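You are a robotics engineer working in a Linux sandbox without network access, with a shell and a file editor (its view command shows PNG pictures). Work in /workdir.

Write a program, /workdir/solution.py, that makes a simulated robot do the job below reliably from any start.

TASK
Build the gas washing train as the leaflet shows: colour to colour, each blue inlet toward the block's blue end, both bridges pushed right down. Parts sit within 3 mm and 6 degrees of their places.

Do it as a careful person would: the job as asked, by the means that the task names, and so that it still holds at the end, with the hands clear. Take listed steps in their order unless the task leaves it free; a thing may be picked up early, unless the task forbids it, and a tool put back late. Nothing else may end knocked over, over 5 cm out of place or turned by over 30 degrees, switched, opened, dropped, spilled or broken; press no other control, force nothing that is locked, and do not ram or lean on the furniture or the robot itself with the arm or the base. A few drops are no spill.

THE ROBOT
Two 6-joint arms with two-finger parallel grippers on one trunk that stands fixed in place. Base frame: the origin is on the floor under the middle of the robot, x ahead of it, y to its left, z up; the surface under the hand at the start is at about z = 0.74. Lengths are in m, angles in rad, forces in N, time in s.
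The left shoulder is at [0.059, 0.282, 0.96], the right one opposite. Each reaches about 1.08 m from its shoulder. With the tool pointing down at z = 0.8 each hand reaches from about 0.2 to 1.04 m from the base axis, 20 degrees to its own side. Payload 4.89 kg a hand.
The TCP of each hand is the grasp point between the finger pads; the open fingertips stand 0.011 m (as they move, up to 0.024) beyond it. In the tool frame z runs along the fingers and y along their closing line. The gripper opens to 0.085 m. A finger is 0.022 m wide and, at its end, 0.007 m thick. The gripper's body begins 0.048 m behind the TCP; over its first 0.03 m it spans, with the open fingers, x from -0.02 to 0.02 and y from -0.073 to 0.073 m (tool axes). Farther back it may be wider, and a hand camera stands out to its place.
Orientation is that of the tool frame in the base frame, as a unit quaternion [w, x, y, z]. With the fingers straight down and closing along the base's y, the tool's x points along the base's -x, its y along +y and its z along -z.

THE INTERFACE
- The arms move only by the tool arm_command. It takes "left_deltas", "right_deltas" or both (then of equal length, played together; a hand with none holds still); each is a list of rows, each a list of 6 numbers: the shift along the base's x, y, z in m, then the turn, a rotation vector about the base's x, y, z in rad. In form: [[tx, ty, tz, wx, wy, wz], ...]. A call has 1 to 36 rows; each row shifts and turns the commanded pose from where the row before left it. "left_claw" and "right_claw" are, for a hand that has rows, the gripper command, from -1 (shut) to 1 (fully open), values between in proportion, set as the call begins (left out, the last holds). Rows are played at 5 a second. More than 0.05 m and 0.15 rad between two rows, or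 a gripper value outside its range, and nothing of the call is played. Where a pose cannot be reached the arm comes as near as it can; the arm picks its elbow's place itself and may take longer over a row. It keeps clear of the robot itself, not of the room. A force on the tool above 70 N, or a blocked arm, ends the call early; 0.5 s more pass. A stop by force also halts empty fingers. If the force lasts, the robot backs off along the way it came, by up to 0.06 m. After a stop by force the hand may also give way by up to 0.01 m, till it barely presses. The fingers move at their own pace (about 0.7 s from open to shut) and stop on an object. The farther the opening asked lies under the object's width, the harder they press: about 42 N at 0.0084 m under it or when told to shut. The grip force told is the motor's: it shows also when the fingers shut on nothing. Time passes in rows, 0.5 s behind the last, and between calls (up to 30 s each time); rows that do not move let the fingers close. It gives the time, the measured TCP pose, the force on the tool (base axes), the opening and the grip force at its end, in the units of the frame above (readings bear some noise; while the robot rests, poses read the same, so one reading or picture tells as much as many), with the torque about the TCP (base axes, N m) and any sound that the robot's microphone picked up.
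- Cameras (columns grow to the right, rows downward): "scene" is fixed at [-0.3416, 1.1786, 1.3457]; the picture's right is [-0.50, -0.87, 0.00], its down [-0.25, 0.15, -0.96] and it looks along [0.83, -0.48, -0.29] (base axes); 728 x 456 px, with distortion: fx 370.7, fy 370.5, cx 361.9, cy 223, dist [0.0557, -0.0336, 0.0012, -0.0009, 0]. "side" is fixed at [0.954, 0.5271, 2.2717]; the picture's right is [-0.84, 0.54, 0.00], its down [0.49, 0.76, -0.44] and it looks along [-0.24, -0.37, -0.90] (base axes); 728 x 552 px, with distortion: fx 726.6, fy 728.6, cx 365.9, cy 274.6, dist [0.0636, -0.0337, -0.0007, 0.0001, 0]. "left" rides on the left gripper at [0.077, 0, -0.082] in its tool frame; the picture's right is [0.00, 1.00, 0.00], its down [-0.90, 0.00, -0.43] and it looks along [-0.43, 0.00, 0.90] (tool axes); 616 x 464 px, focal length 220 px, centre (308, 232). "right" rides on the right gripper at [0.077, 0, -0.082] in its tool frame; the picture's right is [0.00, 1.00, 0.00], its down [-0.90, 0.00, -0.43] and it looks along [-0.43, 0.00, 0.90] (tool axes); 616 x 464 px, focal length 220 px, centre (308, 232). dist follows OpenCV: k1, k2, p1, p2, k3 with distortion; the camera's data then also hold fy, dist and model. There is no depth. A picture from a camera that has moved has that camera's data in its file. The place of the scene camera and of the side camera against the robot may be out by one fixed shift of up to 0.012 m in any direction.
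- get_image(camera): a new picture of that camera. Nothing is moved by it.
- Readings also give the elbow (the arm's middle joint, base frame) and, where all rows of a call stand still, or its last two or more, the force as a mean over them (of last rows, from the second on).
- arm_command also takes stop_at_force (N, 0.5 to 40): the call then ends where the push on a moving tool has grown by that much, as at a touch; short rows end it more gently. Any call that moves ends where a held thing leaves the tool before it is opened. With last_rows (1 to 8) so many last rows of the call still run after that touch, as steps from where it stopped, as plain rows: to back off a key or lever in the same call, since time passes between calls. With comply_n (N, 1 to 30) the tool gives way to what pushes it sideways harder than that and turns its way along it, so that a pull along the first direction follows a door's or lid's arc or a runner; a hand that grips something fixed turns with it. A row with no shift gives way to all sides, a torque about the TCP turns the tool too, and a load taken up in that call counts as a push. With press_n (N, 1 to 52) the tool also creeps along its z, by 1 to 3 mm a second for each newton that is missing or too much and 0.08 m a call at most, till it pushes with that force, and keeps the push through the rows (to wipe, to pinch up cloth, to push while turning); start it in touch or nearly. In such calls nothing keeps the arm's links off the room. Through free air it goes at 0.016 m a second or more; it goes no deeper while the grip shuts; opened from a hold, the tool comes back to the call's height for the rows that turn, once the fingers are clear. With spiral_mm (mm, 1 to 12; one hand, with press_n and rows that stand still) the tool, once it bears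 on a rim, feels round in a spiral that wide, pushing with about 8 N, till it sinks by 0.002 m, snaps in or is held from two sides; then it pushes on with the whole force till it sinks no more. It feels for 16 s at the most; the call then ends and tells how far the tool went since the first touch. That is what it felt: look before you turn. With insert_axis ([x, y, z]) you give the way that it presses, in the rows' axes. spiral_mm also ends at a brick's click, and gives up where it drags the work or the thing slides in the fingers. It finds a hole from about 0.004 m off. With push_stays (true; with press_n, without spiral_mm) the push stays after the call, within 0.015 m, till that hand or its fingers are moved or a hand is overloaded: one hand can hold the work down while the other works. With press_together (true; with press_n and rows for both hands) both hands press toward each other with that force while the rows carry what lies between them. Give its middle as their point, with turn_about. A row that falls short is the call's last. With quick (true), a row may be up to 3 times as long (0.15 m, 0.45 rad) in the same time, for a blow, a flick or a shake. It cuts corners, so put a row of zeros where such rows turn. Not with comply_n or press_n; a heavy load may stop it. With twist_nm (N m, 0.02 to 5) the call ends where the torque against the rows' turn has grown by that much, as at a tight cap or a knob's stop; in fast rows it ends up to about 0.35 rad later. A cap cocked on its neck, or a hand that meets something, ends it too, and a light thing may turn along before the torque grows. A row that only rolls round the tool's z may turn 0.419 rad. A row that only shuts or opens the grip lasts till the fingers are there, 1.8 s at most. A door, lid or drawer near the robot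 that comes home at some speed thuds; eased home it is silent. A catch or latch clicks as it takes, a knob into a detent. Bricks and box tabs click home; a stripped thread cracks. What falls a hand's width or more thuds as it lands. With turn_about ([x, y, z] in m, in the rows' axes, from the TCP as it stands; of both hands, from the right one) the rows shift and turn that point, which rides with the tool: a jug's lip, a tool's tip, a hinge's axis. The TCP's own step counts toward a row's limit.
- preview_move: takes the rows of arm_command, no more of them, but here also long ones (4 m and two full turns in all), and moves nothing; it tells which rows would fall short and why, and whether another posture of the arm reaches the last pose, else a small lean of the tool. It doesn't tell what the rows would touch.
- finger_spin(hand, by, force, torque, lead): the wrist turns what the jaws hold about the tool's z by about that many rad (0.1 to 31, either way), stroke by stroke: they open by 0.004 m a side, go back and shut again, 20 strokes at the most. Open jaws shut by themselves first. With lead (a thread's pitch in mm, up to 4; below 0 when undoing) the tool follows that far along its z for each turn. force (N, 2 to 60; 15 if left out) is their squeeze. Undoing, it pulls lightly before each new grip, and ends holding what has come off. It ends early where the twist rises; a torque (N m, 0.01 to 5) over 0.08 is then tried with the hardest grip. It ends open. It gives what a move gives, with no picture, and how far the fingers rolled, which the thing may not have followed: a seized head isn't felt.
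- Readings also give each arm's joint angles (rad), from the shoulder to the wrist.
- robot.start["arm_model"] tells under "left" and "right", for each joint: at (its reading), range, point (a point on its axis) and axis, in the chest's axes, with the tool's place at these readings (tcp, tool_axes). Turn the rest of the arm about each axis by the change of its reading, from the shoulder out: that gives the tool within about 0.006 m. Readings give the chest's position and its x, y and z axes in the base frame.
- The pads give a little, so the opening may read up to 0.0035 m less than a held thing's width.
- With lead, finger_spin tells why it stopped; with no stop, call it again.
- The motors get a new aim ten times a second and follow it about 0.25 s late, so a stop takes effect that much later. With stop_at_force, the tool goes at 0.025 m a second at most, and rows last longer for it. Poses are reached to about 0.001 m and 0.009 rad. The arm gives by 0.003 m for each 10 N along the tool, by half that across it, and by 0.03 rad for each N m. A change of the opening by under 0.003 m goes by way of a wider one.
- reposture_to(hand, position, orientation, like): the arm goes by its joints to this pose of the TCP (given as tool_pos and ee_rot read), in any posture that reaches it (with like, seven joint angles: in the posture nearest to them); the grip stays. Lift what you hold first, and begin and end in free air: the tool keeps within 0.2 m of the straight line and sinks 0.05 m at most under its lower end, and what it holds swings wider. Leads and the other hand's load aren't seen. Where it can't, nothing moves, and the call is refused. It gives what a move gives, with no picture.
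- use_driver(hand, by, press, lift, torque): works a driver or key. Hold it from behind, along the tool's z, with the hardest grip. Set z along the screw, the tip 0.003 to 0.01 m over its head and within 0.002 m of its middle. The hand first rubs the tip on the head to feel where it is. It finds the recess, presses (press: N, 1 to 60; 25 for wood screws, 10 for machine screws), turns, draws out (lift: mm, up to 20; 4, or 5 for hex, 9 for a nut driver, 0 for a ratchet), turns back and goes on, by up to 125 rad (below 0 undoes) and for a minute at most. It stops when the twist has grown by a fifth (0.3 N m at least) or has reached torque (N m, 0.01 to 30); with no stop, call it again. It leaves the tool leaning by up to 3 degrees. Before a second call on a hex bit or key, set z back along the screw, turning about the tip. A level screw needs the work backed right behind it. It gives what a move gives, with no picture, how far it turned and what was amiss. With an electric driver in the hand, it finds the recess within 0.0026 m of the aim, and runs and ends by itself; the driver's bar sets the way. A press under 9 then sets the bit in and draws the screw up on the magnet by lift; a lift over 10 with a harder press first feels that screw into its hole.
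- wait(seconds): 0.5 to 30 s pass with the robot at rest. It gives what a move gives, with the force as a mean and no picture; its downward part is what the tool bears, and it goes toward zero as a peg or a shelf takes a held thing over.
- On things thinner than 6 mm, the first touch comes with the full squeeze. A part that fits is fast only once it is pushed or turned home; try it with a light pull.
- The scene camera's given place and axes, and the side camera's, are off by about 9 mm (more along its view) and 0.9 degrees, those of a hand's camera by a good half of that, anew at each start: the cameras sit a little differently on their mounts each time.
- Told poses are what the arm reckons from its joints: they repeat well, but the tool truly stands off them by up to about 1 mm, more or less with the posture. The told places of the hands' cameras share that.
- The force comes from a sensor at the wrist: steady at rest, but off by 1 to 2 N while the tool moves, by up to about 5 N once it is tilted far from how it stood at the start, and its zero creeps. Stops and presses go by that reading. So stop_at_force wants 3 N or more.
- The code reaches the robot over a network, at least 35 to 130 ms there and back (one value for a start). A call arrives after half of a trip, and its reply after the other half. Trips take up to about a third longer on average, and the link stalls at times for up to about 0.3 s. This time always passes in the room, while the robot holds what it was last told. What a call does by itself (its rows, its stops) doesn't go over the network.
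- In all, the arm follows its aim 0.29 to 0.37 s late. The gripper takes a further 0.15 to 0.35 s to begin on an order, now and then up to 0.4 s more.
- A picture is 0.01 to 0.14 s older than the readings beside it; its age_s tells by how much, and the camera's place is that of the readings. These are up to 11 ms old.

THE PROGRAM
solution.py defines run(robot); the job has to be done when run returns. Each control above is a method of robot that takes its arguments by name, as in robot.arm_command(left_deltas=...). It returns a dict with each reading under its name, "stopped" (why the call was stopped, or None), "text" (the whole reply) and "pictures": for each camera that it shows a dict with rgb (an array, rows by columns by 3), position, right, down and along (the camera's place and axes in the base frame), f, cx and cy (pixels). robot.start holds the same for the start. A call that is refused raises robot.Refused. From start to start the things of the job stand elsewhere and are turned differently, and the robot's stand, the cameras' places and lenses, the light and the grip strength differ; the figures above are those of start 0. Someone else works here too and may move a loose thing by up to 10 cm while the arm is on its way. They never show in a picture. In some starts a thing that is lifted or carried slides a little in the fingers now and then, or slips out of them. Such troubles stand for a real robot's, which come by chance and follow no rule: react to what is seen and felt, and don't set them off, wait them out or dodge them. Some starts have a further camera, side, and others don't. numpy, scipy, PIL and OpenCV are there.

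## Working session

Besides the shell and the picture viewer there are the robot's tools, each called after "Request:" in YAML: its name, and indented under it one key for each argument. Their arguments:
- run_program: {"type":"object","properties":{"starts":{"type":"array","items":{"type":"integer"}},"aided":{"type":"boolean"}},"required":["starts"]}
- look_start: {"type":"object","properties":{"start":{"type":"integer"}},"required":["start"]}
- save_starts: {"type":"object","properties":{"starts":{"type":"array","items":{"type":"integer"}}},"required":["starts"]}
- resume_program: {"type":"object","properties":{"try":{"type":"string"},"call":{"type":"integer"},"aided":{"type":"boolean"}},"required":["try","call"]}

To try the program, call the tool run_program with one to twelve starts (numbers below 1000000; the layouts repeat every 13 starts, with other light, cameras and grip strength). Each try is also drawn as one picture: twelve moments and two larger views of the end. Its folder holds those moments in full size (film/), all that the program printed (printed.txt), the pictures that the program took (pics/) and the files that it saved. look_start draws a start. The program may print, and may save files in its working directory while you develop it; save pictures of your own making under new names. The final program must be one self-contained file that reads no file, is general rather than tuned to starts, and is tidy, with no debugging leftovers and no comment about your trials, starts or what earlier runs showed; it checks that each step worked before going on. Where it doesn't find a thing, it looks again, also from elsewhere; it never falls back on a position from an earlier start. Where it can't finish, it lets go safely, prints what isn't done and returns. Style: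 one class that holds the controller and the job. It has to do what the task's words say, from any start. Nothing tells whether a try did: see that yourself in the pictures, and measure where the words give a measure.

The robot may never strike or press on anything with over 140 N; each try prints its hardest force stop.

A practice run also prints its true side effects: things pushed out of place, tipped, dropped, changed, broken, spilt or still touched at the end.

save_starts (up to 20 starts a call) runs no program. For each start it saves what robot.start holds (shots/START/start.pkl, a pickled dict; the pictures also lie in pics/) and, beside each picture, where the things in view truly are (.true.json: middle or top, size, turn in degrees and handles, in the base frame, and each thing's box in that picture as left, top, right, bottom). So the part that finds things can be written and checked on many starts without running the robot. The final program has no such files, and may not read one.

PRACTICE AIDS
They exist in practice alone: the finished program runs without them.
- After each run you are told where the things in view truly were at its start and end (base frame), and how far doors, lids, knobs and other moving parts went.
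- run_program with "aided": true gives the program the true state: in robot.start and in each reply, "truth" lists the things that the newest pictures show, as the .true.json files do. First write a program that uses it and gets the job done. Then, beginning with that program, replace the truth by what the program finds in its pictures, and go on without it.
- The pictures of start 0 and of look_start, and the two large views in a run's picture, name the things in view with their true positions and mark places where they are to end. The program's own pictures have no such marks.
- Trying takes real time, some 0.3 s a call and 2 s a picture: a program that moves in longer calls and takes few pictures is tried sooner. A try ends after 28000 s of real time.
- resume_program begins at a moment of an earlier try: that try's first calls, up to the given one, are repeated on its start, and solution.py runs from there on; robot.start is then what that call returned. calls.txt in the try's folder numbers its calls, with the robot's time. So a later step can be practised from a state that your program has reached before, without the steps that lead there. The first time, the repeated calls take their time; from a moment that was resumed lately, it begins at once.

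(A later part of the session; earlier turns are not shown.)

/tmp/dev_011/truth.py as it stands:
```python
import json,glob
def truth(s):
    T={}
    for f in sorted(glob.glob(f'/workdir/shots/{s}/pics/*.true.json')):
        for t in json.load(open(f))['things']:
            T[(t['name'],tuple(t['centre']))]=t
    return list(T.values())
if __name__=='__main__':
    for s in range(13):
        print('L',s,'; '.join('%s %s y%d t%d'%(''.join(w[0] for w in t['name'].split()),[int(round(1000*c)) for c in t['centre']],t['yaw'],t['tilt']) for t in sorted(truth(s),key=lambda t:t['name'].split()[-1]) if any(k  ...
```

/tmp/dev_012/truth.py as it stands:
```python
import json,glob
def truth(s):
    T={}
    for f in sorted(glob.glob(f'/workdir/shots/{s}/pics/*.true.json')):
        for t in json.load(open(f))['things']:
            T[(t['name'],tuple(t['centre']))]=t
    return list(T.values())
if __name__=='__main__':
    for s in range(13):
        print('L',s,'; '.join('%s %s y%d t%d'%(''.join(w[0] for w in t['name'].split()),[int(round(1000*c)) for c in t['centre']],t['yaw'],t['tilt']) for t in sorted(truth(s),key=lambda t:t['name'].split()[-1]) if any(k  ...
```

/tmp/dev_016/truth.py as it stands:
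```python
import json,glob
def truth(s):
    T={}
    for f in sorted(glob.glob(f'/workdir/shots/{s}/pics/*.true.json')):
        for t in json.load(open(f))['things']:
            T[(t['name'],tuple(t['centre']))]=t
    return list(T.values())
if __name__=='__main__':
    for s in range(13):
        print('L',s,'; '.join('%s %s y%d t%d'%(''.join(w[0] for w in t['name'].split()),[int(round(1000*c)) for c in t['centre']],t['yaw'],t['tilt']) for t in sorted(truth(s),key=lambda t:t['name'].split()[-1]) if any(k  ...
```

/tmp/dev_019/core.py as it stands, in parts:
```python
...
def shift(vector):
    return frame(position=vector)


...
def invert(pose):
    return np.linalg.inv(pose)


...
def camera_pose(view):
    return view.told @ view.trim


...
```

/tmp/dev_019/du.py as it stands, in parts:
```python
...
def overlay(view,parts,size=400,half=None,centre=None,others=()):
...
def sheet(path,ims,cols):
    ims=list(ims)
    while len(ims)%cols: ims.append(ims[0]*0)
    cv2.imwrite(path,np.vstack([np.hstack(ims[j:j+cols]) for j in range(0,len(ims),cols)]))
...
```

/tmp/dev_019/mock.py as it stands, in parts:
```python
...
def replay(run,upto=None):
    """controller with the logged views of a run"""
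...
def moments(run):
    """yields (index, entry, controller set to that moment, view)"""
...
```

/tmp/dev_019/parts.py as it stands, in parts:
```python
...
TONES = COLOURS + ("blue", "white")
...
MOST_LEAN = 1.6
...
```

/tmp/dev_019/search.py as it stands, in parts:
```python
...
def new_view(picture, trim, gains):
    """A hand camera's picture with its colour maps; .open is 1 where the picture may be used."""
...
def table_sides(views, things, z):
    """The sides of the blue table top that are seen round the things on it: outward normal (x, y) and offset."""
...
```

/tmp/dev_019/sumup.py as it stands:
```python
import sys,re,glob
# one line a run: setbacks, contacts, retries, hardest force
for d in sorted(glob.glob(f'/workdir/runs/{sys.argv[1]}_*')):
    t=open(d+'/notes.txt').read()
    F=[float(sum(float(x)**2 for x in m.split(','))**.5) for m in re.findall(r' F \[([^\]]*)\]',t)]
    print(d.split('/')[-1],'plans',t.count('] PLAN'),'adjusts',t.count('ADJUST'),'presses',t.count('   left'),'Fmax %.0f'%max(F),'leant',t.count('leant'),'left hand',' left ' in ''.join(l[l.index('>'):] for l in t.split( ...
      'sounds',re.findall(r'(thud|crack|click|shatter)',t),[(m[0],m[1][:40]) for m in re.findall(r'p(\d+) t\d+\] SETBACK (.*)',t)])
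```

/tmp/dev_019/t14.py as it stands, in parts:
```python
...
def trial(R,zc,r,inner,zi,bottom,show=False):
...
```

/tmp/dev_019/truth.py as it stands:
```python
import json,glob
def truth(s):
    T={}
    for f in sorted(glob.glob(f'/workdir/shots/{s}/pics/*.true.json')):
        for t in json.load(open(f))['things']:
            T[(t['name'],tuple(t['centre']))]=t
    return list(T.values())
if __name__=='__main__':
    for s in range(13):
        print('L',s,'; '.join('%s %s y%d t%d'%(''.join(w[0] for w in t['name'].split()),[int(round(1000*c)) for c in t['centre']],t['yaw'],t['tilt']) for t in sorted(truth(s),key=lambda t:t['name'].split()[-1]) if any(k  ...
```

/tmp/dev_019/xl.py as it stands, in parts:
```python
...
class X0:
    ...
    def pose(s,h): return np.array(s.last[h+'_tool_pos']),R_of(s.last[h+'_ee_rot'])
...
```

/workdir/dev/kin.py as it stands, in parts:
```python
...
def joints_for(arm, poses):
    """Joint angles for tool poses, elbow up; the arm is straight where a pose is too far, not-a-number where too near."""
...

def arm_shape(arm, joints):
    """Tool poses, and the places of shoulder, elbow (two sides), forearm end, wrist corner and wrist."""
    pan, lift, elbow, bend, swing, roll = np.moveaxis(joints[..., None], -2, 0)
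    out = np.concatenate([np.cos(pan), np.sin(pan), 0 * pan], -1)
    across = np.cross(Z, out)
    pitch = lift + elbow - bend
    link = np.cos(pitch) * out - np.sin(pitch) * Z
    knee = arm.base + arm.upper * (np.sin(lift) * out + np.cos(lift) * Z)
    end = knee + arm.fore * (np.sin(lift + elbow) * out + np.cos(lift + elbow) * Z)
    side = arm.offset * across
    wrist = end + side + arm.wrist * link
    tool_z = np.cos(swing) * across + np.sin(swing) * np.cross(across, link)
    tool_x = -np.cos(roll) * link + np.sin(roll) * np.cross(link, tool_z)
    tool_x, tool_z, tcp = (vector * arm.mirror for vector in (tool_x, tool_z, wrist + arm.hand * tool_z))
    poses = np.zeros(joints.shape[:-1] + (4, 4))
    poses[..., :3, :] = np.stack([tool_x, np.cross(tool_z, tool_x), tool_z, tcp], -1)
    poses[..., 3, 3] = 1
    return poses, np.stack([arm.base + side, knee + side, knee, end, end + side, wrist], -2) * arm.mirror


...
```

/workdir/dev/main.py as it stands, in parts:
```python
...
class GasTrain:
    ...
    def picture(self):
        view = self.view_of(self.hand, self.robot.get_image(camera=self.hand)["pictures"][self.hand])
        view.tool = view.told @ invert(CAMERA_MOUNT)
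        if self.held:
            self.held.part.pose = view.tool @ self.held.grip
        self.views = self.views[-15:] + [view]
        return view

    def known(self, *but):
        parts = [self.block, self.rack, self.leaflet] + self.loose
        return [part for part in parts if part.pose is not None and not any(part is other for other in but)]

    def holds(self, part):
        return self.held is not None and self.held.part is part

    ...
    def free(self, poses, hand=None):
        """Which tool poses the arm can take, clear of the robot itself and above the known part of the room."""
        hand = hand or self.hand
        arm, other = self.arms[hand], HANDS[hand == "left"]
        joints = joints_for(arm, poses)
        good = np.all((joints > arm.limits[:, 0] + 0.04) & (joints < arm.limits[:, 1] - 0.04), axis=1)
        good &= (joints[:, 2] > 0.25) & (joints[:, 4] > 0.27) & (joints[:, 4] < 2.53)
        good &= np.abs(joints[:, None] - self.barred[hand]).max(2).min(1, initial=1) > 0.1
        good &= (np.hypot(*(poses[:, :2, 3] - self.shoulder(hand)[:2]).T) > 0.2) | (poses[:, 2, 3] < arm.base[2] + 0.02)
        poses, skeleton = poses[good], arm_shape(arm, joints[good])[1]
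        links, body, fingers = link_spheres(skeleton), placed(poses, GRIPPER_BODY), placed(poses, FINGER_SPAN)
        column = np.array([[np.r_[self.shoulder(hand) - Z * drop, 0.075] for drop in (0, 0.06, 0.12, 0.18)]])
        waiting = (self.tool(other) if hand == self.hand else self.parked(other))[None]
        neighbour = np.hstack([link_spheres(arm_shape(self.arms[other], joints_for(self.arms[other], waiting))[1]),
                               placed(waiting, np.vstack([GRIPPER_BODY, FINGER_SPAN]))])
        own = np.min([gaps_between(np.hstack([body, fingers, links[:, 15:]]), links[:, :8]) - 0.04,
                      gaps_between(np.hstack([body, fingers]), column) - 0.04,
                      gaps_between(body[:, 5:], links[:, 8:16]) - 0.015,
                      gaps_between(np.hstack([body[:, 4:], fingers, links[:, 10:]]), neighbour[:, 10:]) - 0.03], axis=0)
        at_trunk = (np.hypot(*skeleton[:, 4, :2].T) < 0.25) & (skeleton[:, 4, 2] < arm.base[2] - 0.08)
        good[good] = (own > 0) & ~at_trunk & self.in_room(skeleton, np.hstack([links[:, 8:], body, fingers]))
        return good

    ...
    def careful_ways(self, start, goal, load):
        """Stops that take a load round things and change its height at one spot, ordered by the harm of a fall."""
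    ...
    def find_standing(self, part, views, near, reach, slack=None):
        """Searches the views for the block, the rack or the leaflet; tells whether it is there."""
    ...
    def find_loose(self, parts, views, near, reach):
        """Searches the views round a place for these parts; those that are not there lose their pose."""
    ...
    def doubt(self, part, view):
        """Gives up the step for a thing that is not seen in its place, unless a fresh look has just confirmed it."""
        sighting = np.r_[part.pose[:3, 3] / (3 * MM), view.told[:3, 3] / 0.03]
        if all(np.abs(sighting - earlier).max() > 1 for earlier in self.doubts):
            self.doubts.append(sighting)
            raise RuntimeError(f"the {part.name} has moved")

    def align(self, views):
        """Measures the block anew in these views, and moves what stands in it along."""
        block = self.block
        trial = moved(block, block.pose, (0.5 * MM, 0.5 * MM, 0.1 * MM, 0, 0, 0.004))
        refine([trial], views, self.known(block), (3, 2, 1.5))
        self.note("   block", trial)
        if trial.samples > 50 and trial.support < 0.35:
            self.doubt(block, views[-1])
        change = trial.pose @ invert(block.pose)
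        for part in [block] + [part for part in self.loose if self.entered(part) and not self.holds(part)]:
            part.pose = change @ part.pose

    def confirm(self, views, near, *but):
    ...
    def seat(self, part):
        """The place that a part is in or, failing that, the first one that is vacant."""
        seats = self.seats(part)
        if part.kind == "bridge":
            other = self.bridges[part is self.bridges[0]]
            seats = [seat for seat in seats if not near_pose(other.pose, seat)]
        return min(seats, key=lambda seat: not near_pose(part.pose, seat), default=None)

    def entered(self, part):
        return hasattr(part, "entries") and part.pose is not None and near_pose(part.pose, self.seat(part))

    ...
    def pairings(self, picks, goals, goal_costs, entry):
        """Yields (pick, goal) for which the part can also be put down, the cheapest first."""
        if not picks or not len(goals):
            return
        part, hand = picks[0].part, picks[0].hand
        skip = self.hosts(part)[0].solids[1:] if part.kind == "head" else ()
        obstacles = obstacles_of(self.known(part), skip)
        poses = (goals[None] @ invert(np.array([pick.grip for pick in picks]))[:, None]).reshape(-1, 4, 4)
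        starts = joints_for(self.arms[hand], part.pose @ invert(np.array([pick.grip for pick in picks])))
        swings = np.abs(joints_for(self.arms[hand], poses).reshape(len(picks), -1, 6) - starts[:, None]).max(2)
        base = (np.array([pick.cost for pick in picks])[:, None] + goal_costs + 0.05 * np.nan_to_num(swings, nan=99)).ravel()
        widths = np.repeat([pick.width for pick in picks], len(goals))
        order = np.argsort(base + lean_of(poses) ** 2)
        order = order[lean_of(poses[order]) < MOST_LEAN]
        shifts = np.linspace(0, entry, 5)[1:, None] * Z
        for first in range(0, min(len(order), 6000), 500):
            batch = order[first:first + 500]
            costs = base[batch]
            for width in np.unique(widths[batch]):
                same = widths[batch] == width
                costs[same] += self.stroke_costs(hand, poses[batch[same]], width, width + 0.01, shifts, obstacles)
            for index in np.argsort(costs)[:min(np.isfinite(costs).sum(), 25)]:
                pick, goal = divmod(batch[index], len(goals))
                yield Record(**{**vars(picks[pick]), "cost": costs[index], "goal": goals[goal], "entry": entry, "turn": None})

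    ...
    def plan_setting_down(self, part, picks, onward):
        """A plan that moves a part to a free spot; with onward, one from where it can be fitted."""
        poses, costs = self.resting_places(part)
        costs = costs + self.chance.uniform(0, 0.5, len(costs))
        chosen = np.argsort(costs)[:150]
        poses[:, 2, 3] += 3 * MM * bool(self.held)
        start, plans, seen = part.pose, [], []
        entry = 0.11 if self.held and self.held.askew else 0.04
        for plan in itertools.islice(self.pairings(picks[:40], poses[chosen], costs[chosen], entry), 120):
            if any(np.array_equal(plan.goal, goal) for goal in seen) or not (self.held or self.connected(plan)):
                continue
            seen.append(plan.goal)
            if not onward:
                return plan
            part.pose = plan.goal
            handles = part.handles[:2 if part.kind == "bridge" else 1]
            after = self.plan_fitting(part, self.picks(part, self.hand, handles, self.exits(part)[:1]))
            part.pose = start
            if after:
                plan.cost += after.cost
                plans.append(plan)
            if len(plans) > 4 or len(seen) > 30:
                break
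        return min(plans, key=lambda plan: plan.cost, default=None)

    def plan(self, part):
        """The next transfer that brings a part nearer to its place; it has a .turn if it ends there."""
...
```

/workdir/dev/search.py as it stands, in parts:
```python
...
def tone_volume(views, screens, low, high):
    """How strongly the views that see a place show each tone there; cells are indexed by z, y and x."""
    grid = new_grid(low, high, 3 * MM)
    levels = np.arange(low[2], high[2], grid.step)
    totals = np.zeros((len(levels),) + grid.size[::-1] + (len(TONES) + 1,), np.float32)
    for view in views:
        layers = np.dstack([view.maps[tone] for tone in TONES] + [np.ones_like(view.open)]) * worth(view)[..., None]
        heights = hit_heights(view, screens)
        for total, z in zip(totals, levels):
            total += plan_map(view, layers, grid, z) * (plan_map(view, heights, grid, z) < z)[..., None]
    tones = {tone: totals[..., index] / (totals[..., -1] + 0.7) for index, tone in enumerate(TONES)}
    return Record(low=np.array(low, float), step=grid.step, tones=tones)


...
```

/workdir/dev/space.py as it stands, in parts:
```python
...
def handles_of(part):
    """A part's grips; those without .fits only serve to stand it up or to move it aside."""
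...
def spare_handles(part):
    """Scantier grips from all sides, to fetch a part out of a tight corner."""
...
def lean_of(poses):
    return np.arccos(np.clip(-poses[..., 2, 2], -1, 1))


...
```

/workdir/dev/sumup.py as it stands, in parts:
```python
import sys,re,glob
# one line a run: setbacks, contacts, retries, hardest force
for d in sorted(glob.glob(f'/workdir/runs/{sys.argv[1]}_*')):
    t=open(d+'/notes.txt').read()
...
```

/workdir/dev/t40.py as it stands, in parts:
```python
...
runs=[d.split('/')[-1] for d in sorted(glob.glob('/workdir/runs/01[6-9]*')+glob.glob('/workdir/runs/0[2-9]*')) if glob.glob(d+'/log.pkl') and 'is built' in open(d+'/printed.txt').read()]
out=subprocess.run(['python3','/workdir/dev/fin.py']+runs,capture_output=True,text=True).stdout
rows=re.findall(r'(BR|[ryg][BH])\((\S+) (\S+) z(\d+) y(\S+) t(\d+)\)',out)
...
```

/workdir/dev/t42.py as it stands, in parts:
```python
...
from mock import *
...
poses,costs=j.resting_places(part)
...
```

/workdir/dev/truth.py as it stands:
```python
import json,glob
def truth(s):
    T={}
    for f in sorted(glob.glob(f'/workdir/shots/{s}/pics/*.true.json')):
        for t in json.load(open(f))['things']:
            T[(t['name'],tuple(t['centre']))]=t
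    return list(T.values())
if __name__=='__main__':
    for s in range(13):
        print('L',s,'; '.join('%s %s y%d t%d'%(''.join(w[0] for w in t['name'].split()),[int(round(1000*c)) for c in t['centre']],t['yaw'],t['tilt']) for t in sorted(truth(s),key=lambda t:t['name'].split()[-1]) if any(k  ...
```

```bash
cd /workdir; python3 - <<'E'
import sys
sys.path.insert(0,'/workdir/dev'); from ed import *
sub('main','''        swings = np.abs(joints_for(self.arms[hand], poses).reshape(len(picks), -1, 6) - starts[:, None]).max(2)
''','''        ends = joints_for(self.arms[hand], poses)
        swings = np.abs(ends.reshape(len(picks), -1, 6) - starts[:, None]).max(2)
''')
sub('main','''        order = order[lean_of(poses[order]) < MOST_LEAN]
''','''        order = order[((lean_of(poses) < MOST_LEAN) & within_reach(self.arms[hand], ends))[order]]
''')
sub('main','''        good = np.all((joints > arm.limits[:, 0] + 0.04) & (joints < arm.limits[:, 1] - 0.04), axis=1)
        good &= (joints[:, 2] > 0.25) & (joints[:, 4] > 0.27) & (joints[:, 4] < 2.53)
''','''        good = within_reach(arm, joints)
''')
sub('kin','''def arm_shape(''','''def within_reach(arm, joints):
    """Which postures keep off the joints' stops, with elbow and wrist bent."""
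    inside = np.all((joints > arm.limits[:, 0] + 0.04) & (joints < arm.limits[:, 1] - 0.04), axis=1)
    return inside & (joints[:, 2] > 0.25) & (joints[:, 4] > 0.27) & (joints[:, 4] < 2.53)


def arm_shape(''')
sub('main','''        chosen = np.argsort(costs)[:150]
''','''        chosen = np.argsort(costs)[:1500]
''')
E
python3 dev/t42.py 022_start217:64; sed -n 258,280p dev/main.py
```

```text
tool [909.  116.2 794.9] joints [0.18, 1.23, 0.51, 1.75, 1.53, 0.18] grip [[0.0, 0.0, 1.0, 0.04], [0.87, -0.5, 0.0, -0.0], [0.5, 0.87, -0.0, 0.02], [0.0, 0.0, 0.0, 1.0]] 0.0064 False 7.161457690365435 exit [0. 0. 0.]
669 [0.5 0.6 1.1 2.1 7. ]
free 98 among 150 1
stroke ok 68 0
[ 582.1 -311.7  759.8] [ 570.1 -374.7  759.8] 2.125638723373413
[ 753.1 -129.8  759.8] [ 605.1 -339.7  759.8] 2.355424642562866
[ 753.1 -129.8  759.8] [ 574.1 -373.7  759.8] 2.4253697395324707
            views.append(self.picture())
            if self.held:
                mask_out(views[-1], placed(self.held.part.pose[None], self.held.part.skin)[0], 5 * MM)
        return views

    def close_ups(self, part):
        """Yields pictures of a part from nearby, each from another side."""
        target, arm = apply(part.pose, part.anchor), self.arms[self.hand]
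        options = itertools.product(np.radians(np.arange(0, 360, 20)), (-0.15, 0.1, 0.35), (0.19, 0.235, 0.29))
        poses = np.array([self.viewpoint(target, tool_down(yaw, pitch), distance) for yaw, pitch, distance in options])
        poses = poses[self.free(poses) & (poses[:, 2, 3] > self.table + 0.145)]
        poses = poses[self.gaps(poses, obstacles_of(self.known()), self.width()) > 0.025]
        eyes = (poses @ CAMERA_MOUNT)[:, :3, 3]
        spots = apply(part.pose, np.vstack([sign.points for sign in part.signs if sign.weight > 0]))
        spots[:, 2] += 3 * MM
        costs = np.array([3 * hidden(eye, spots, self.known(part)).mean() + 6 * np.linalg.norm(eye - target)
                          for eye in eyes])
        sights = unit(eyes - target)
        costs += 2 * ramp(np.abs(sights @ part.pose[:3, 2]), 0.8, 1)
        costs += 1.5 * ramp(np.abs(sights @ part.pose[:3, 1]), 0.35, 0) * (part.kind == "bridge")
        while np.isfinite(costs).any():
            index = np.argmin(costs + 0.25 * np.abs(joints_for(arm, poses) - joints_for(arm, self.tool())).max(1))
            costs[index] = np.inf
```

```bash
cd /workdir; sed -i 's/max(F)/max(F,default=0)/' dev/sumup.py; python3 dev/sumup.py 022; for s in 213 214 218; do echo == $s; grep -B7 -A1 SETBACK runs/022_start$s/notes.txt | cut -c1-200; done
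```

```text
022_start208 plans 0 adjusts 0 presses 0 Fmax 0 leant 0 left hand False sounds [] []
022_start209 plans 0 adjusts 0 presses 0 Fmax 0 leant 0 left hand False sounds [] []
022_start210 plans 8 adjusts 1 presses 9 Fmax 5 leant 0 left hand False sounds [] []
022_start211 plans 0 adjusts 0 presses 0 Fmax 0 leant 0 left hand False sounds [] []
022_start212 plans 9 adjusts 0 presses 10 Fmax 3 leant 0 left hand False sounds [] []
022_start213 plans 9 adjusts 3 presses 11 Fmax 8 leant 0 left hand False sounds [] [('49', 'the block has moved')]
022_start214 plans 10 adjusts 2 presses 11 Fmax 2 leant 0 left hand False sounds [] [('24', 'the yellow bottle has left the fingers'), ('75', 'the fingers missed the green head')]
022_start215 plans 8 adjusts 1 presses 9 Fmax 4 leant 0 left hand False sounds [] []
022_start216 plans 9 adjusts 0 presses 8 Fmax 3 leant 0 left hand False sounds [] []
022_start217 plans 5 adjusts 0 presses 3 Fmax 1 leant 0 left hand True sounds [] [('42', 'the red head cannot be gripped'), ('64', 'there is no room to put the red head dow'), ('72', 'there is no room to put the red head dow'), ('80', 'there is no room to put the red head dow'), ('88', 'there is no room to put the red head dow')]
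022_start218 plans 9 adjusts 2 presses 10 Fmax 6 leant 0 left hand False sounds [] [('29', 'the green bottle has left the fingers'), ('64', 'the block has moved'), ('81', 'the yellow head is not where it was')]
022_start219 plans 0 adjusts 0 presses 0 Fmax 0 leant 0 left hand False sounds [] []
== 213
[116 p47 t317] DELIVER -0.7854 [ 337.6 -523.4  854.7] lean 1.296
[120 p48 t338] gauge <yellow head [ 337.1 -523.   954.7] yaw 47.3 tilt 0.1 sup 0.80/192> 0.80 0.81 [-0.7 -0.1  0.3 -1.2  3.3 -1.6]
[120 p48 t338]    block <block [ 337.6 -523.4  740. ] yaw 93.0 tilt 0.0 sup 0.00/0>
[120 p48 t338]    host <yellow bottle [ 337.5 -523.5  749. ] yaw -72.0 tilt 0.0 sup 0.30/46> [-0.  0.  0. -0. -0. -0.]
[120 p48 t338]    error [ 0.5 -0.5 -1.   2.2 -0.2 11.5]
[123 p49 t345] gauge <yellow head [ 337.2 -524.2  882.6] yaw 47.2 tilt 0.1 sup 0.81/192> 0.81 0.80 [-0.7 -0.1  0.3 -2.4  4.   3.2]
[123 p49 t345]    block <block [ 337.6 -523.5  740. ] yaw 93.0 tilt 0.0 sup 0.05/57>
[123 p49 t345] SETBACK the block has moved
[124 p49 t347]   move 1 None [0.3563, -0.5227, 0.8973] F [1.1, -1.1, 6.6] w 0.0336  
== 214
[47 p22 t124] measure <yellow bottle [ 302.9 -583.7  739.8] yaw -0.0 tilt 0.0 sup 1.00/42>
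[47 p22 t124] PLAN <yellow bottle [ 302.9 -583.7  739.8] yaw -0.0 tilt 0.0 sup 0.00/0> right 2.094 0.5255 lean 0 4.215e-08
[49 p23 t128] hover <yellow bottle [ 303.  -583.7  739.8] yaw -0.0 tilt 0.0 sup 0.96/26> [ 0.  0.  0.  0. -0. -0.]
[51 p23 t136]   move 1 None [0.3018, -0.5836, 0.8129] F [0.2, 0.2, 0.0] w 0.0416  
[53 p24 t138] gauge <yellow bottle [ 302.6 -583.3  759.7] yaw -0.3 tilt 0.2 sup 0.74/108> 0.59 0.74 [-0.  -0.   1.3  0.  -0.  -0. ]
[53 p24 t138] DELIVER 2.094 [ 391.2 -569.1  749. ] lean 3.65e-08
[54 p24 t142]   move 15 None [0.3912, -0.569, 0.8552] F [-0.2, 0.4, 0.0] w 0 stopped in row 15 (right hand): the held thing left the tool 
[54 p24 t142] SETBACK the yellow bottle has left the fingers
[55 p24 t144]   move 1 None [0.3912, -0.5691, 0.8552] F [0.2, 0.0, -0.4] w 0  
--
[177 p70 t486]    left -0.719 -0.719 -0.0401
[183 p72 t501]    block <block [ 391.5 -569.2  740.2] yaw -93.0 tilt 0.0 sup 0.99/341>
[183 p72 t501] measure <yellow head [ 391.2 -570.6  855.1] yaw -93.9 tilt 0.0 sup 0.77/177>
[187 p74 t513] measure <green head [ 687.8 -311.2  756.7] yaw -79.8 tilt 81.5 sup 0.83/221>
[187 p74 t513] PLAN <green head [ 687.8 -311.2  756.7] yaw -79.8 tilt 81.5 sup 0.00/0> right -2.356 3.425 lean 0.1417 1.309
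[189 p75 t520] hover <green head [ 687.7 -311.5  756.8] yaw -79.8 tilt 81.5 sup 0.96/162> [-0.1 -0.4  0.1 -0.2 -0.1  0.2]
[191 p75 t526]   move 1 None [0.7005, -0.3094, 0.7764] F [0.0, 0.1, -0.3] w 0.024  
[191 p75 t526] SETBACK the fingers missed the green head
[201 p79 t552] standing <block [ 391.6 -569.3  740.2] yaw -93.0 tilt 0.0 sup 0.95/735>
== 218
[63 p27 t179] measure <green bottle [ 317.8 -603.   739.8] yaw -0.0 tilt 0.0 sup 1.00/42>
[63 p27 t179] PLAN <green bottle [ 317.8 -603.   739.8] yaw -0.0 tilt 0.0 sup 0.00/0> right 1.571 0.5229 lean 0 1.49e-08
[65 p28 t182] hover <green bottle [ 317.8 -602.9  739.8] yaw 0.0 tilt 0.0 sup 1.00/22> [ 0.   0.1  0.  -0.1 -0.  -0. ]
[67 p28 t190]   move 1 None [0.3175, -0.6024, 0.8133] F [0.4, -0.5, 0.5] w 0.0413  
[69 p29 t192] gauge <green bottle [ 318.1 -602.9  758.2] yaw -0.1 tilt 0.2 sup 0.69/109> 0.56 0.69 [ 0.  -0.  -0.8 -0.   0.   0. ]
[69 p29 t192] DELIVER 1.833 [ 407.2 -610.5  749. ] lean 1.49e-08
[70 p29 t195]   move 13 None [0.3638, -0.6092, 0.8737] F [0.2, 0.1, -0.1] w 0 stopped in row 8 (right hand): the held thing left the tool 
[70 p29 t195] SETBACK the green bottle has left the fingers
[71 p29 t196]   move 1 None [0.3633, -0.6105, 0.8724] F [0.7, -0.7, -0.1] w 0  
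--
[160 p62 t476]    error [ -0.1   0.5  -1.  -11.4  38.6  11. ]
[162 p63 t479] gauge <yellow head [ 405.7 -534.2  954.1] yaw 74.9 tilt 0.2 sup 0.70/174> 0.70 0.71 [-0.5 -0.2  0.2 -0.5 -3.8 25.9]
[162 p63 t479]    block <block [ 406.  -534.8  740. ] yaw -89.4 tilt 0.0 sup 0.00/0>
[162 p63 t479]    host <yellow bottle [ 406.5 -534.4  748.9] yaw -74.4 tilt 0.0 sup 0.15/39> [-0.  0.  0. -0. -0. -0.]
[162 p63 t479]    error [ 0.8 -0.2 -0.4  0.7  3.6 12.4]
[165 p64 t486] gauge <yellow head [ 407.1 -534.3  881.7] yaw 75.6 tilt 0.2 sup 0.62/172> 0.62 0.64 [-0.6 -0.2  0.2 -1.2 -2.3 17.7]
[165 p64 t486]    block <block [ 405.4 -534.9  740.1] yaw -89.6 tilt 0.0 sup 0.20/56>
[165 p64 t486] SETBACK the block has moved
[166 p64 t488]   move 1 None [0.423, -0.5298, 0.8932] F [0.3, 4.8, -1.1] w 0.0331  
--
[207 p81 t618] gauge <yellow head [ 406.  -534.1  857. ] yaw 75.4 tilt 2.8 sup 0.54/80> 0.54 0.57 [  3.7   1.1  -1.1  31.5 -56.8  78.2]
[207 p81 t618]    left 2.185 2.185 2.245
[209 p81 t622]    block <block [ 406.  -534.8  740. ] yaw -89.4 tilt 0.0 sup 0.00/0>
[209 p81 t622] measure <yellow head [ 406.4 -534.1  854.7] yaw 75.6 tilt 0.0 sup 0.00/0>
[209 p81 t622]    block <block [ 406.  -534.8  740. ] yaw -89.4 tilt 0.0 sup 0.00/0>
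[209 p81 t622] measure <yellow head [ 406.4 -534.1  854.7] yaw 75.6 tilt 0.0 sup 0.00/0>
[209 p81 t622] found <yellow head none>
[209 p81 t622] SETBACK the yellow head is not where it was
[218 p85 t673] standing <block [ 406.2 -534.5  740. ] yaw -89.4 tilt 0.0 sup 0.99/724>
```

```bash
cd /workdir; sed -n '/p75 t526/,/p88/p' runs/022_start214/notes.txt | cut -c1-190 | head -24; cat dev/t12.py; python3 dev/t12.py 400 150 4 022_start214:74,75,76 022_start213:49 022_start218:64,63
```

```text
[191 p75 t526]   move 1 None [0.7005, -0.3094, 0.7764] F [0.0, 0.1, -0.3] w 0.024  
[191 p75 t526] SETBACK the fingers missed the green head
[201 p79 t552] standing <block [ 391.6 -569.3  740.2] yaw -93.0 tilt 0.0 sup 0.95/735>
[201 p79 t552] standing <rack [ 546.3 -407.3  740.2] yaw -89.9 tilt 0.0 sup 0.99/860>
[209 p83 t571] standing <rack [ 546.2 -407.3  740.2] yaw -90.0 tilt 0.0 sup 0.99/1856>
[209 p83 t571] standing <leaflet [ 718.3 -723.4  740.2] yaw -127.7 tilt 0.0 sup 0.94/428>
[209 p83 t571] bundled [ 0.8 -1.2 -3.2  5.9  0.3  3. ] [0.96, 0.99]
[209 p83 t571] found <green head [ 719.2 -311.   757.2] yaw 91.3 tilt 82.4 sup 0.85/508>
[209 p83 t571] found <bridge [ 506.3 -450.9  758.8] yaw -180.0 tilt 0.7 sup 0.96/249>
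[209 p83 t571] found <bridge [ 544.3 -419.8  753.2] yaw 5.1 tilt 1.5 sup 0.94/168>
[209 p83 t571] bundled [ 0.9 -1.2 -3.4  5.7  0.3  3.1] [0.97, 0.99, 0.91, 0.86, 0.71, 0.82, 0.79, 0.85, 0.95, 0.93]
[213 p85 t591] measure <green head [ 718.5 -311.5  756.8] yaw 90.3 tilt 84.3 sup 0.86/238>
[213 p85 t591] PLAN <green head [ 718.5 -311.5  756.8] yaw 90.3 tilt 84.3 sup 0.00/0> right -6.656e-18 2.949 lean 0.3731 1.134
[215 p86 t596] hover <green head [ 718.7 -311.4  756.7] yaw 90.3 tilt 84.3 sup 0.89/161> [ 0.1  0.1 -0.1 -0.1  0.1  0.6]
[217 p86 t603]   move 1 None [0.7323, -0.3141, 0.774] F [0.3, 0.5, 0.2] w 0.0337  
[219 p87 t605] gauge <green head [ 718.5 -311.4  775.5] yaw 90.3 tilt 83.9 sup 0.82/163> 0.82 0.88 [ -0.8  -0.2   0.1  37.4 -14.    4.9]
[219 p87 t605] DELIVER -6.656e-18 [ 387.6 -645.2  854.7] lean 1.133
[222 p88 t621] gauge <green head [ 387.3 -645.7  953.9] yaw -92.4 tilt 0.3 sup 0.72/162> 0.72 0.76 [-0.8 -0.  -0.1 -2.7 10.8 39.2]
import sys; sys.path.insert(0,'dev')
from mock import *
from du import overlay,sheet
ims=[]; size=int(sys.argv[1]); half=float(sys.argv[2]); cols=int(sys.argv[3])
for a in sys.argv[4:]:
    run,ks=a.split(':'); ks=list(map(int,ks.split(',')))
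    for i,e,j in moments(run):
        if i in ks:
            v=j.picture()
            if j.held:
                p=j.held.part; c=apply(p.pose,p.anchor); P=[p]
            else: P=j.known(j.leaflet,j.rack,j.block); c=camera_pose(v)[:3,3]+camera_pose(v)[:3,2]*.2
            im=overlay(v,P,size=size,half=half,centre=c,others=[q for q in j.known() if not any(q is r for r in P)]); cv2.putText(im,run[4:]+':%d'%i,(5,20),0,.6,(0,255,255),2); ims.append(im)
sheet('v/a.png',ims,cols)
```

View /workdir/v/a.png

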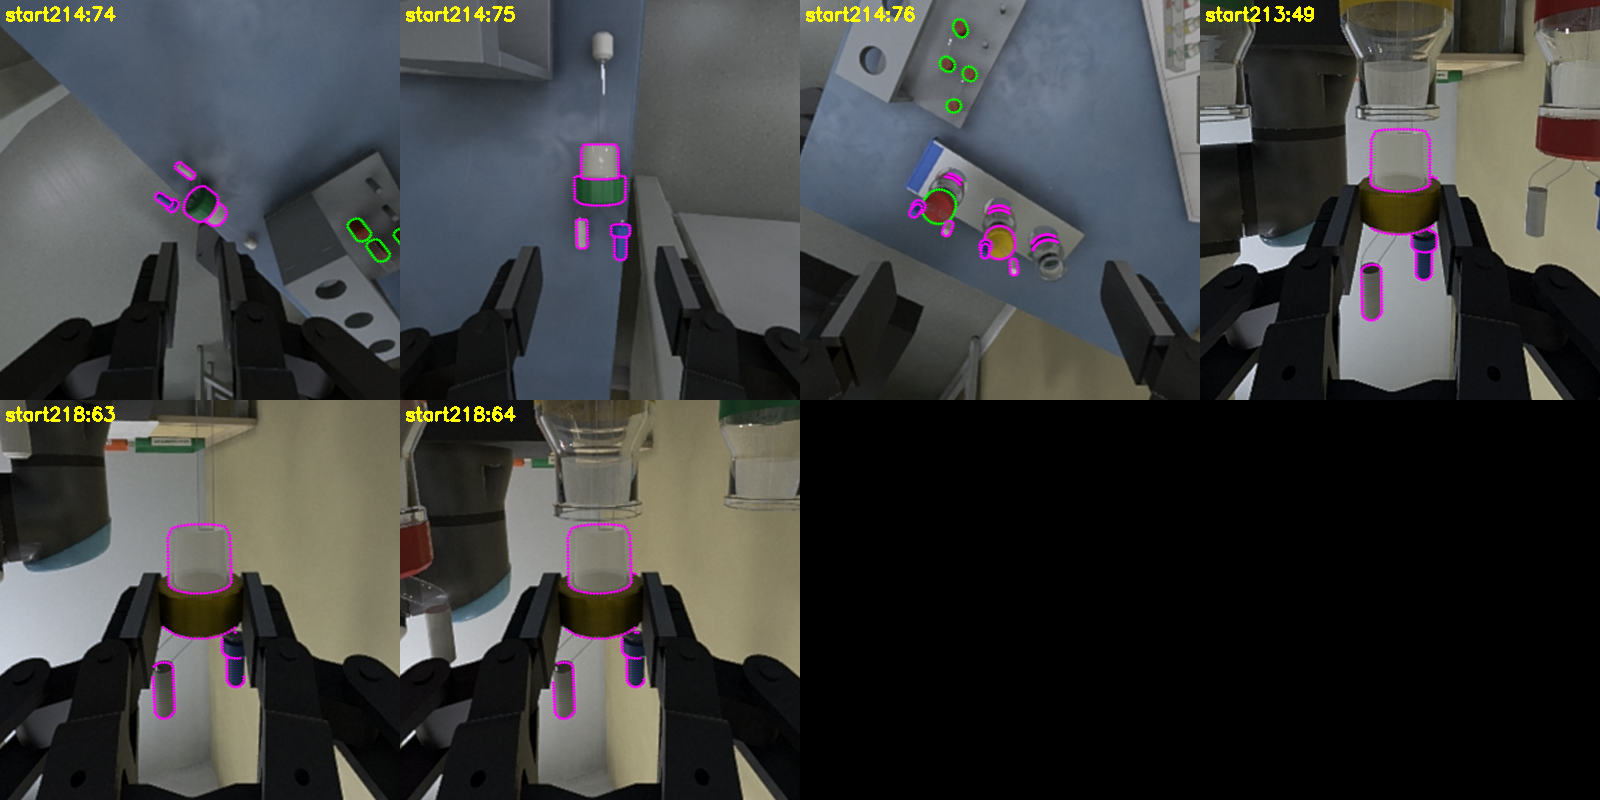

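```bash
cd /workdir; python3 - <<'E'
import pickle,sys
sys.path.insert(0,'dev')
D=pickle.load(open('runs/022_start214/log.pkl','rb'))
for i in (74,75,76,77,78,80,81,85):
    e=D['log'][i]
    for t in e['reading'].get('truth',[]):
        if 'green bottle head' in t['name']: print(i,e['reading']['time_s'],t['centre'],t['yaw'],t['tilt'])
E
sed -n 188,194p runs/022_start214/calls.txt; cat dev/du.py | head -30
```

```text
74 512.6 [0.67, -0.312, 0.754] -80.0 82
75 519.8 [0.67, -0.312, 0.754] -80.0 82
76 539.3 [0.701, -0.312, 0.754] 91.0 83
77 543.6 [0.701, -0.312, 0.754] 91.0 83
78 547.9 [0.701, -0.312, 0.754] 91.0 83
80 557.2 [0.701, -0.312, 0.754] 91.0 83
81 562.2 [0.701, -0.312, 0.754] 91.0 83
85 591.4 [0.701, -0.312, 0.754] 91.0 83
188 519.8 s arm_command
189 520.0 s get_image
190 524.5 s arm_command
191 526.1 s arm_command
192 527.8 s arm_command
193 532.6 s arm_command
194 539.3 s arm_command
# dev utilities
import pickle,cv2,numpy as np,sys
from core import *
from xl import R_of
np.set_printoptions(precision=4,suppress=True,linewidth=170)
def mkview(h,st,p,trim,gains=None):
    if gains is None: gains=white_gains(p['rgb'])
    image=p['rgb'].astype('f4')*gains
    C=np.c_[p['right'],p['down'],p['along']]; C=Rotation.from_matrix(C).as_matrix()
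    dark=(cv2.blur(p['rgb'].max(2),(3,3))<50).astype('u1'); dark[:260]=0
    dark=cv2.morphologyEx(dark,cv2.MORPH_OPEN,np.ones((7,7),'u1'))
    op=1-cv2.dilate(dark,np.ones((25,25),'u1')); op[:4]=op[-4:]=0; op[:,:4]=op[:,-4:]=0
    return Record(hand=h,told=frame(C,p['position']),trim=trim,image=image,maps=tone_maps(image),open=op.astype('f4'),focal=p['f'],centre=np.array([p['cx']-.5,p['cy']-.5]),
      tool=frame(R_of(st[h+'_ee_rot']),st[h+'_tool_pos']),width=st[h+'_width'])
def loadviews(run,trims):
    L=pickle.load(open(f'/workdir/runs/{run}/log.pkl','rb'))
    g={}
    for h,st,r in L: g.setdefault(h,[]).append(white_gains(r['pictures'][h]['rgb']))
    return [mkview(h,st,r['pictures'][h],trims[h],np.median(g[h],0)) for h,st,r in L]
def mkpart(solids,marks,pose,slack=None):
    return Record(solids=solids,marks=marks,pose=pose,basis=np.eye(4),slack=np.array(slack if slack is not None else [FREE]*6,float))
def overlay(view,parts,size=400,half=None,centre=None,others=()):
    G=[g for p in parts for g in outlines(p,view,[o for o in list(parts)+list(others) if o is not p])]
    if centre is None:
        px=np.vstack([g[2] for g in G]) if G else pixels_of(view,parts[0].pose[None,:3,3])
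        c=(px.min(0)+px.max(0))/2; half=half or max(px.max(0)-px.min(0))/2+12
    else: c=pixels_of(view,np.array(centre))
    k=size/2/half
    M=np.array([[k,0,size/2-k*c[0]],[0,k,size/2-k*c[1]]])
    im=cv2.warpAffine(np.clip(view.image[...,::-1],0,255).astype('u1'),M,(size,size),flags=cv2.INTER_CUBIC)
```

```bash
cd /workdir; grep -h "   block <" runs/01[6-9]_*/notes.txt runs/02*_*/notes.txt | python3 -c "
import sys,re,numpy as np
A=np.array([[float(x) for x in re.search(r'sup ([\d.]+)/(\d+)',l).groups()] for l in sys.stdin])
for a,b in((0,1),(1,25),(25,50),(50,75),(75,100),(100,150),(150,300),(300,9999)):
    m=(A[:,1]>=a)&(A[:,1]<b); print(a,b,m.sum(),(A[m,0]<.35).sum(),(A[m,0]<.5).sum(),np.sort(A[m,0])[:6])
"; cat > dev/t43.py <<'E'
import sys; sys.path.insert(0,'dev')
from mock import *
from du import overlay,sheet
ims=[]
for a in sys.argv[1:]:
    run,ks=a.split(':'); ks=list(map(int,ks.split(',')))
    for i,e,j in moments(run):
        if i in ks:
            v=j.picture(); ims.append(overlay(v,[j.block],size=616,half=308,centre=camera_pose(v)[:3,3]+camera_pose(v)[:3,2]*.2,others=j.known(j.block)))
sheet('v/a.png',ims,2)
E
python3 dev/t43.py 022_start213:49 022_start218:64
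```

```text
0 1 40 40 40 [0. 0. 0. 0. 0. 0.]
1 25 36 11 12 [0.   0.   0.   0.   0.04 0.06]
25 50 56 8 12 [0.07 0.1  0.12 0.16 0.19 0.27]
50 75 55 12 12 [0.03 0.05 0.1  0.11 0.11 0.11]
75 100 82 2 3 [0.25 0.29 0.41 0.54 0.8  0.86]
100 150 213 0 1 [0.49 0.62 0.71 0.77 0.78 0.84]
150 300 385 0 0 [0.75 0.85 0.88 0.88 0.89 0.89]
300 9999 248 0 0 [0.69 0.82 0.85 0.86 0.9  0.91]
```

View /workdir/v/a.png

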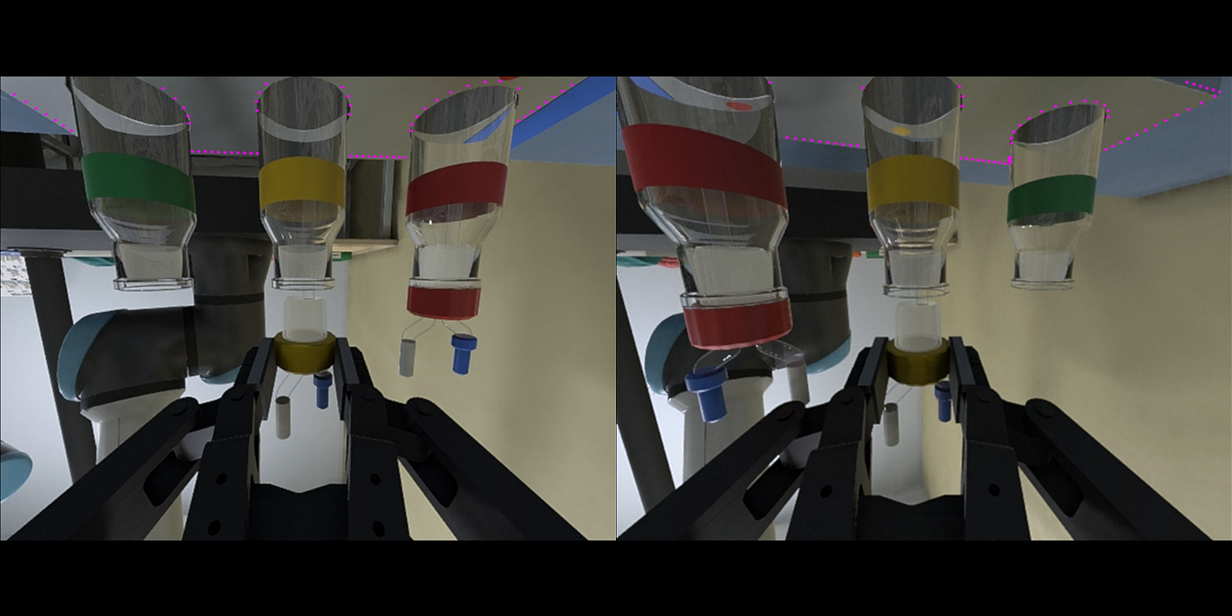

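```bash
cd /workdir; cat > dev/t44.py <<'E'
import sys,resource,tracemalloc; sys.path.insert(0,'dev')
from mock import *
j=replay('022_start217',15); j.note=lambda *a:None
V=j.all[3:15]
def peak(name,f):
    tracemalloc.start(); t=time.time(); r=f(); print(name,'%.0f MB %.1f s'%(tracemalloc.get_traced_memory()[1]/1e6,time.time()-t)); tracemalloc.stop(); return r
mid=(j.block.pose[:3,3]+j.rack.pose[:3,3])/2
peak('views',lambda:[new_view(j.D['log'][3]['picture'],np.eye(4),np.ones(3,np.float32)) for _ in range(16)])
peak('block',lambda:j.find_standing(j.block,V[:1],mid,.75))
peak('leaflet',lambda:j.find_standing(j.leaflet,V,mid,.8))
peak('sides',lambda:table_sides(V,np.array([j.block.pose[:3,3],j.rack.pose[:3,3]]),.74))
peak('loose',lambda:j.find_loose(j.loose,V,mid,.55))
j.table_points=[p.pose[:3,3] for p in j.known()]
for p in j.bottles:
    pl=peak('plan',lambda:j.plan(p)); p.pose=j.seat(p)
pl=peak('plan',lambda:j.plan(j.heads[0]))
j.hand=pl.hand
peak('ways',lambda:j.careful_ways(shift(pl.exit[-1])@pl.part.pose@invert(pl.grip),shift(Z*pl.entry)@pl.goal@invert(pl.grip),pl))
peak('spare',lambda:spare_handles(j.heads[0]))
peak('handles',lambda:handles_of(j.heads[1]))
print(resource.getrusage(0).ru_maxrss/1e3)
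E
python3 dev/t44.py
```

```text
views 174 MB 0.3 s
block 72 MB 1.5 s
leaflet 103 MB 3.7 s
sides 30 MB 0.3 s
loose 383 MB 38.1 s
plan 19 MB 0.8 s
plan 19 MB 0.9 s
plan 19 MB 0.9 s
plan 39 MB 9.4 s
ways 15 MB 0.1 s
spare 140 MB 2.7 s
handles 63 MB 1.1 s
691.78
```

```bash
cd /workdir; python3 - <<'E'
import sys
sys.path.insert(0,'/workdir/dev'); from ed import *
sub('search','''    tones = {tone: totals[..., index] / (totals[..., -1] + 0.7) for index, tone in enumerate(TONES)}
    return Record(low=np.array(low, float), step=grid.step, tones=tones)
''','''    totals /= totals[..., -1:] + 0.7
    return Record(low=np.array(low, float), step=grid.step, tones=dict(zip(TONES, np.moveaxis(totals, -1, 0))))
''')
sub('main','''        if trial.samples > 50 and trial.support < 0.35:
            self.doubt(block, views[-1])
        change = trial.pose @ invert(block.pose)
        for part in [block] + [part for part in self.loose if self.entered(part) and not self.holds(part)]:
            part.pose = change @ part.pose
''','''        if trial.support > 0.35:
            change = trial.pose @ invert(block.pose)
            for part in [block] + [part for part in self.loose if self.entered(part) and not self.holds(part)]:
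                part.pose = change @ part.pose
        elif trial.samples > 100:
            self.doubt(block, views[-1])
''')
E
python3 dev/t44.py
```

```text
views 174 MB 0.3 s
block 72 MB 1.6 s
leaflet 103 MB 3.8 s
sides 30 MB 0.3 s
loose 261 MB 43.1 s
plan 19 MB 0.9 s
plan 19 MB 1.0 s
plan 19 MB 1.0 s
plan 39 MB 11.3 s
ways 15 MB 0.1 s
spare 140 MB 2.4 s
handles 63 MB 1.0 s
581.18
```

```bash
cd /workdir; python3 dev/truth.py; grep -h " sides " runs/01[6-9]_*/notes.txt runs/02*/notes.txt -m1 -H | sed 's/runs.//; s/.notes.*sides//' | awk '{split($1,a,"start"); l=a[2]%13; if(!(l in s)){s[l]=1; print l,$0}}' | sort -n
```

```text
L 0 bb [598,-120,757] y-46 t0; rbgb [841,-289,792] y-5 t0; ybgb [452,-92,792] y-15 t0; gbgb [571,-224,792] y-12 t0; gb [604,88,775] y-139 t0; gb [659,261,747] y-34 t99; rbh [666,128,769] y60 t90; ybh [426,-40,753] y71 t79; gbh [608,206,754] y-7 t81; hr [597,90,790] y-42 t0
L 1 bb [565,-203,757] y-37 t0; rbgb [838,-357,792] y-111 t0; ybgb [468,-10,792] y98 t0; gbgb [543,-33,792] y136 t0; gb [630,12,781] y45 t0; gb [686,69,781] y45 t0; rbh [650,-21,757] y-24 t90; ybh [563,56,823] y-45 t0; gbh [707,121,763] y151 t73; gtl [979,-43,873] y-89 t0; hr [627,71,790] y-45 t0
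L 2 bb [651,-186,757] y-39 t0; rbgb [627,-306,792] y87 t0; ybgb [492,-27,792] y62 t0; gbgb [462,-151,792] y-165 t0; gb [621,11,781] y41 t0; gb [685,90,775] y-154 t0; rbh [782,149,757] y-131 t80; ybh [557,59,823] y-49 t0; gbh [475,-103,754] y96 t84; hr [622,70,790] y-49 t0
L 3 bb [582,-170,757] y155 t0; rbgb [796,-284,792] y-167 t0; ybgb [668,218,792] y31 t0; gbgb [441,-33,792] y-75 t0; ewb [762,705,990] y-87 t0; gb [629,10,775] y46 t0; gb [697,59,781] y45 t0; rwbc [765,737,1046] y-87 t0; rbh [653,126,843] y-45 t0; ybh [466,19,755] y-105 t82; gbh [707,205,754] y3 t84; hr [638,62,790] y-45 t0
L 4 bb [641,-140,757] y-46 t0; rbgb [622,-315,792] y-5 t0; ybgb [471,-129,792] y-36 t0; gbgb [483,39,792] y-43 t0; gb [641,3,781] y45 t0; gb [660,177,763] y-45 t0; rbh [672,216,756] y18 t90; ybh [574,47,823] y-45 t0; gbh [613,87,823] y-45 t0; hr [638,62,790] y-45 t0
L 5 bb [338,-527,757] y93 t0; rbgb [270,-727,792] y178 t0; ybgb [415,-316,792] y170 t0; gbgb [310,-360,792] y-90 t0; gb [505,-451,781] y0 t0; gb [592,-424,775] y14 t0; rbh [518,-596,756] y-120 t90; ybh [720,-350,754] y-55 t83; gbh [468,-329,754] y128 t81; gtl [675,-702,873] y-128 t0; hr [545,-407,790] y-90 t0
L 6 bb [390,-567,757] y-93 t0; rbgb [358,-783,792] y-103 t0; ybgb [302,-584,792] y160 t0; gbgb [337,-330,792] y-158 t0; gb [505,-451,781] y0 t0; gb [543,-420,775] y-175 t0; rbh [782,-428,756] y-102 t90; ybh [332,-458,754] y177 t83; gbh [670,-312,754] y-80 t82; hr [545,-408,790] y-90 t0
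L 7 bb [419,-572,757] y85 t0; rbgb [475,-766,792] y55 t0; ybgb [418,-395,792] y84 t0; gbgb [328,-390,792] y101 t0; gb [523,-481,775] y-29 t0; gb [660,-494,775] y26 t0; rbh [651,-422,843] y-90 t0; ybh [758,-503,755] y-167 t85; gbh [595,-422,823] y-90 t0; hr [595,-457,790] y-90 t0
L 8 bb [665,-213,757] y-54 t0; rbgb [879,-356,792] y30 t0; ybgb [563,-247,792] y142 t0; gbgb [495,-211,792] y-5 t0; gb [695,-65,781] y40 t0; gb [732,4,775] y74 t0; rbh [490,-148,756] y49 t78; ybh [524,-53,754] y-44 t83; gbh [838,115,754] y129 t84; gtl [1030,-148,873] y-86 t0; hr [698,-6,790] y-50 t0
L 9 bb [646,-121,757] y-90 t0; rbgb [669,-422,792] y145 t0; ybgb [555,16,792] y-138 t0; gbgb [533,-220,792] y-177 t0; gb [756,-38,781] y2 t0; gb [889,-15,770] y-132 t17; rbh [870,89,757] y90 t90; ybh [736,40,823] y-88 t0; gbh [792,42,823] y-88 t0; hr [794,7,790] y-88 t0
L 10 bb [406,-533,757] y-89 t0; rbgb [319,-374,792] y69 t0; ybgb [406,-287,792] y148 t0; gbgb [317,-603,792] y123 t0; gb [505,-401,781] y0 t0; gb [585,-401,781] y0 t0; rbh [761,-281,756] y-86 t90; ybh [339,-280,756] y-134 t90; gbh [545,-323,823] y-90 t0; gtl [699,-667,873] y-130 t0; hr [545,-358,790] y-90 t0
L 11 bb [377,-555,757] y-86 t0; rbgb [296,-841,792] y-147 t0; ybgb [331,-358,792] y153 t0; gbgb [280,-431,792] y-56 t0; gb [509,-418,775] y-145 t0; gb [593,-441,781] y4 t0; rbh [751,-327,756] y-71 t83; ybh [291,-494,753] y118 t79; gbh [426,-440,754] y-142 t81; hr [550,-400,790] y-86 t0
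L 12 bb [394,-500,757] y-85 t0; rbgb [299,-661,792] y-98 t0; ybgb [290,-590,792] y-158 t0; gbgb [307,-301,792] y-65 t0; gb [505,-401,781] y0 t0; gb [585,-401,781] y0 t0; rbh [293,-352,757] y162 t82; ybh [651,-368,806] y141 t16; gbh [307,-387,754] y-41 t82; gtl [681,-665,873] y-121 t0; hr [545,-358,790] y-90 t0
0 019_start0 [-707.1  707.1  240.9 -707.1 -707.1  191.9  707.1 -707.1 -937.3]
1 019_start1 [-707.1  707.1  290.9 -707.1 -707.1  189.2  707.1 -707.1 -988.3]
2 018_start28 [-707.1  707.1  293.3 -707.1 -707.1  192.9  707.1 -707.1 -987. ]
3 018_start29 [-707.1  707.1  289.4 -707.1 -707.1  194.3  707.1 -707.1 -982.1]
4 016_start30 ['the right tool went since the first touch: [0.0, 0.0003, -0.0218]']
5 016_start31 ['the right tool went since the first touch: [-0.0021, -0.0013, -0.0234]']
6 017_start32 ['the right tool went since the first touch: [-0.0001, -0.0012, -0.0208]']
7 018_start33 [    0.   1000.    346.4 -1000.      0.    293.     -0.  -1000.  -1038.2]
8 018_start47 [ -707.1   707.1   388.8  -707.1  -707.1   191.8   707.1  -707.1 -1084. ]
9 018_start35 [    0.   1000.   -104.8 -1000.      0.    488.2    -0.  -1000.   -585.9]
10 016_start36 ['the right tool went since the first touch: [0.0011, -0.0006, -0.021]']
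11 018_start50 [    0.   1000.    292.9 -1000.      0.    245.3    -0.  -1000.   -984.8]
12 018_start38 [ -17.5  999.8  247.5 -999.8  -17.5  233.    17.5 -999.8 -942.1]
```

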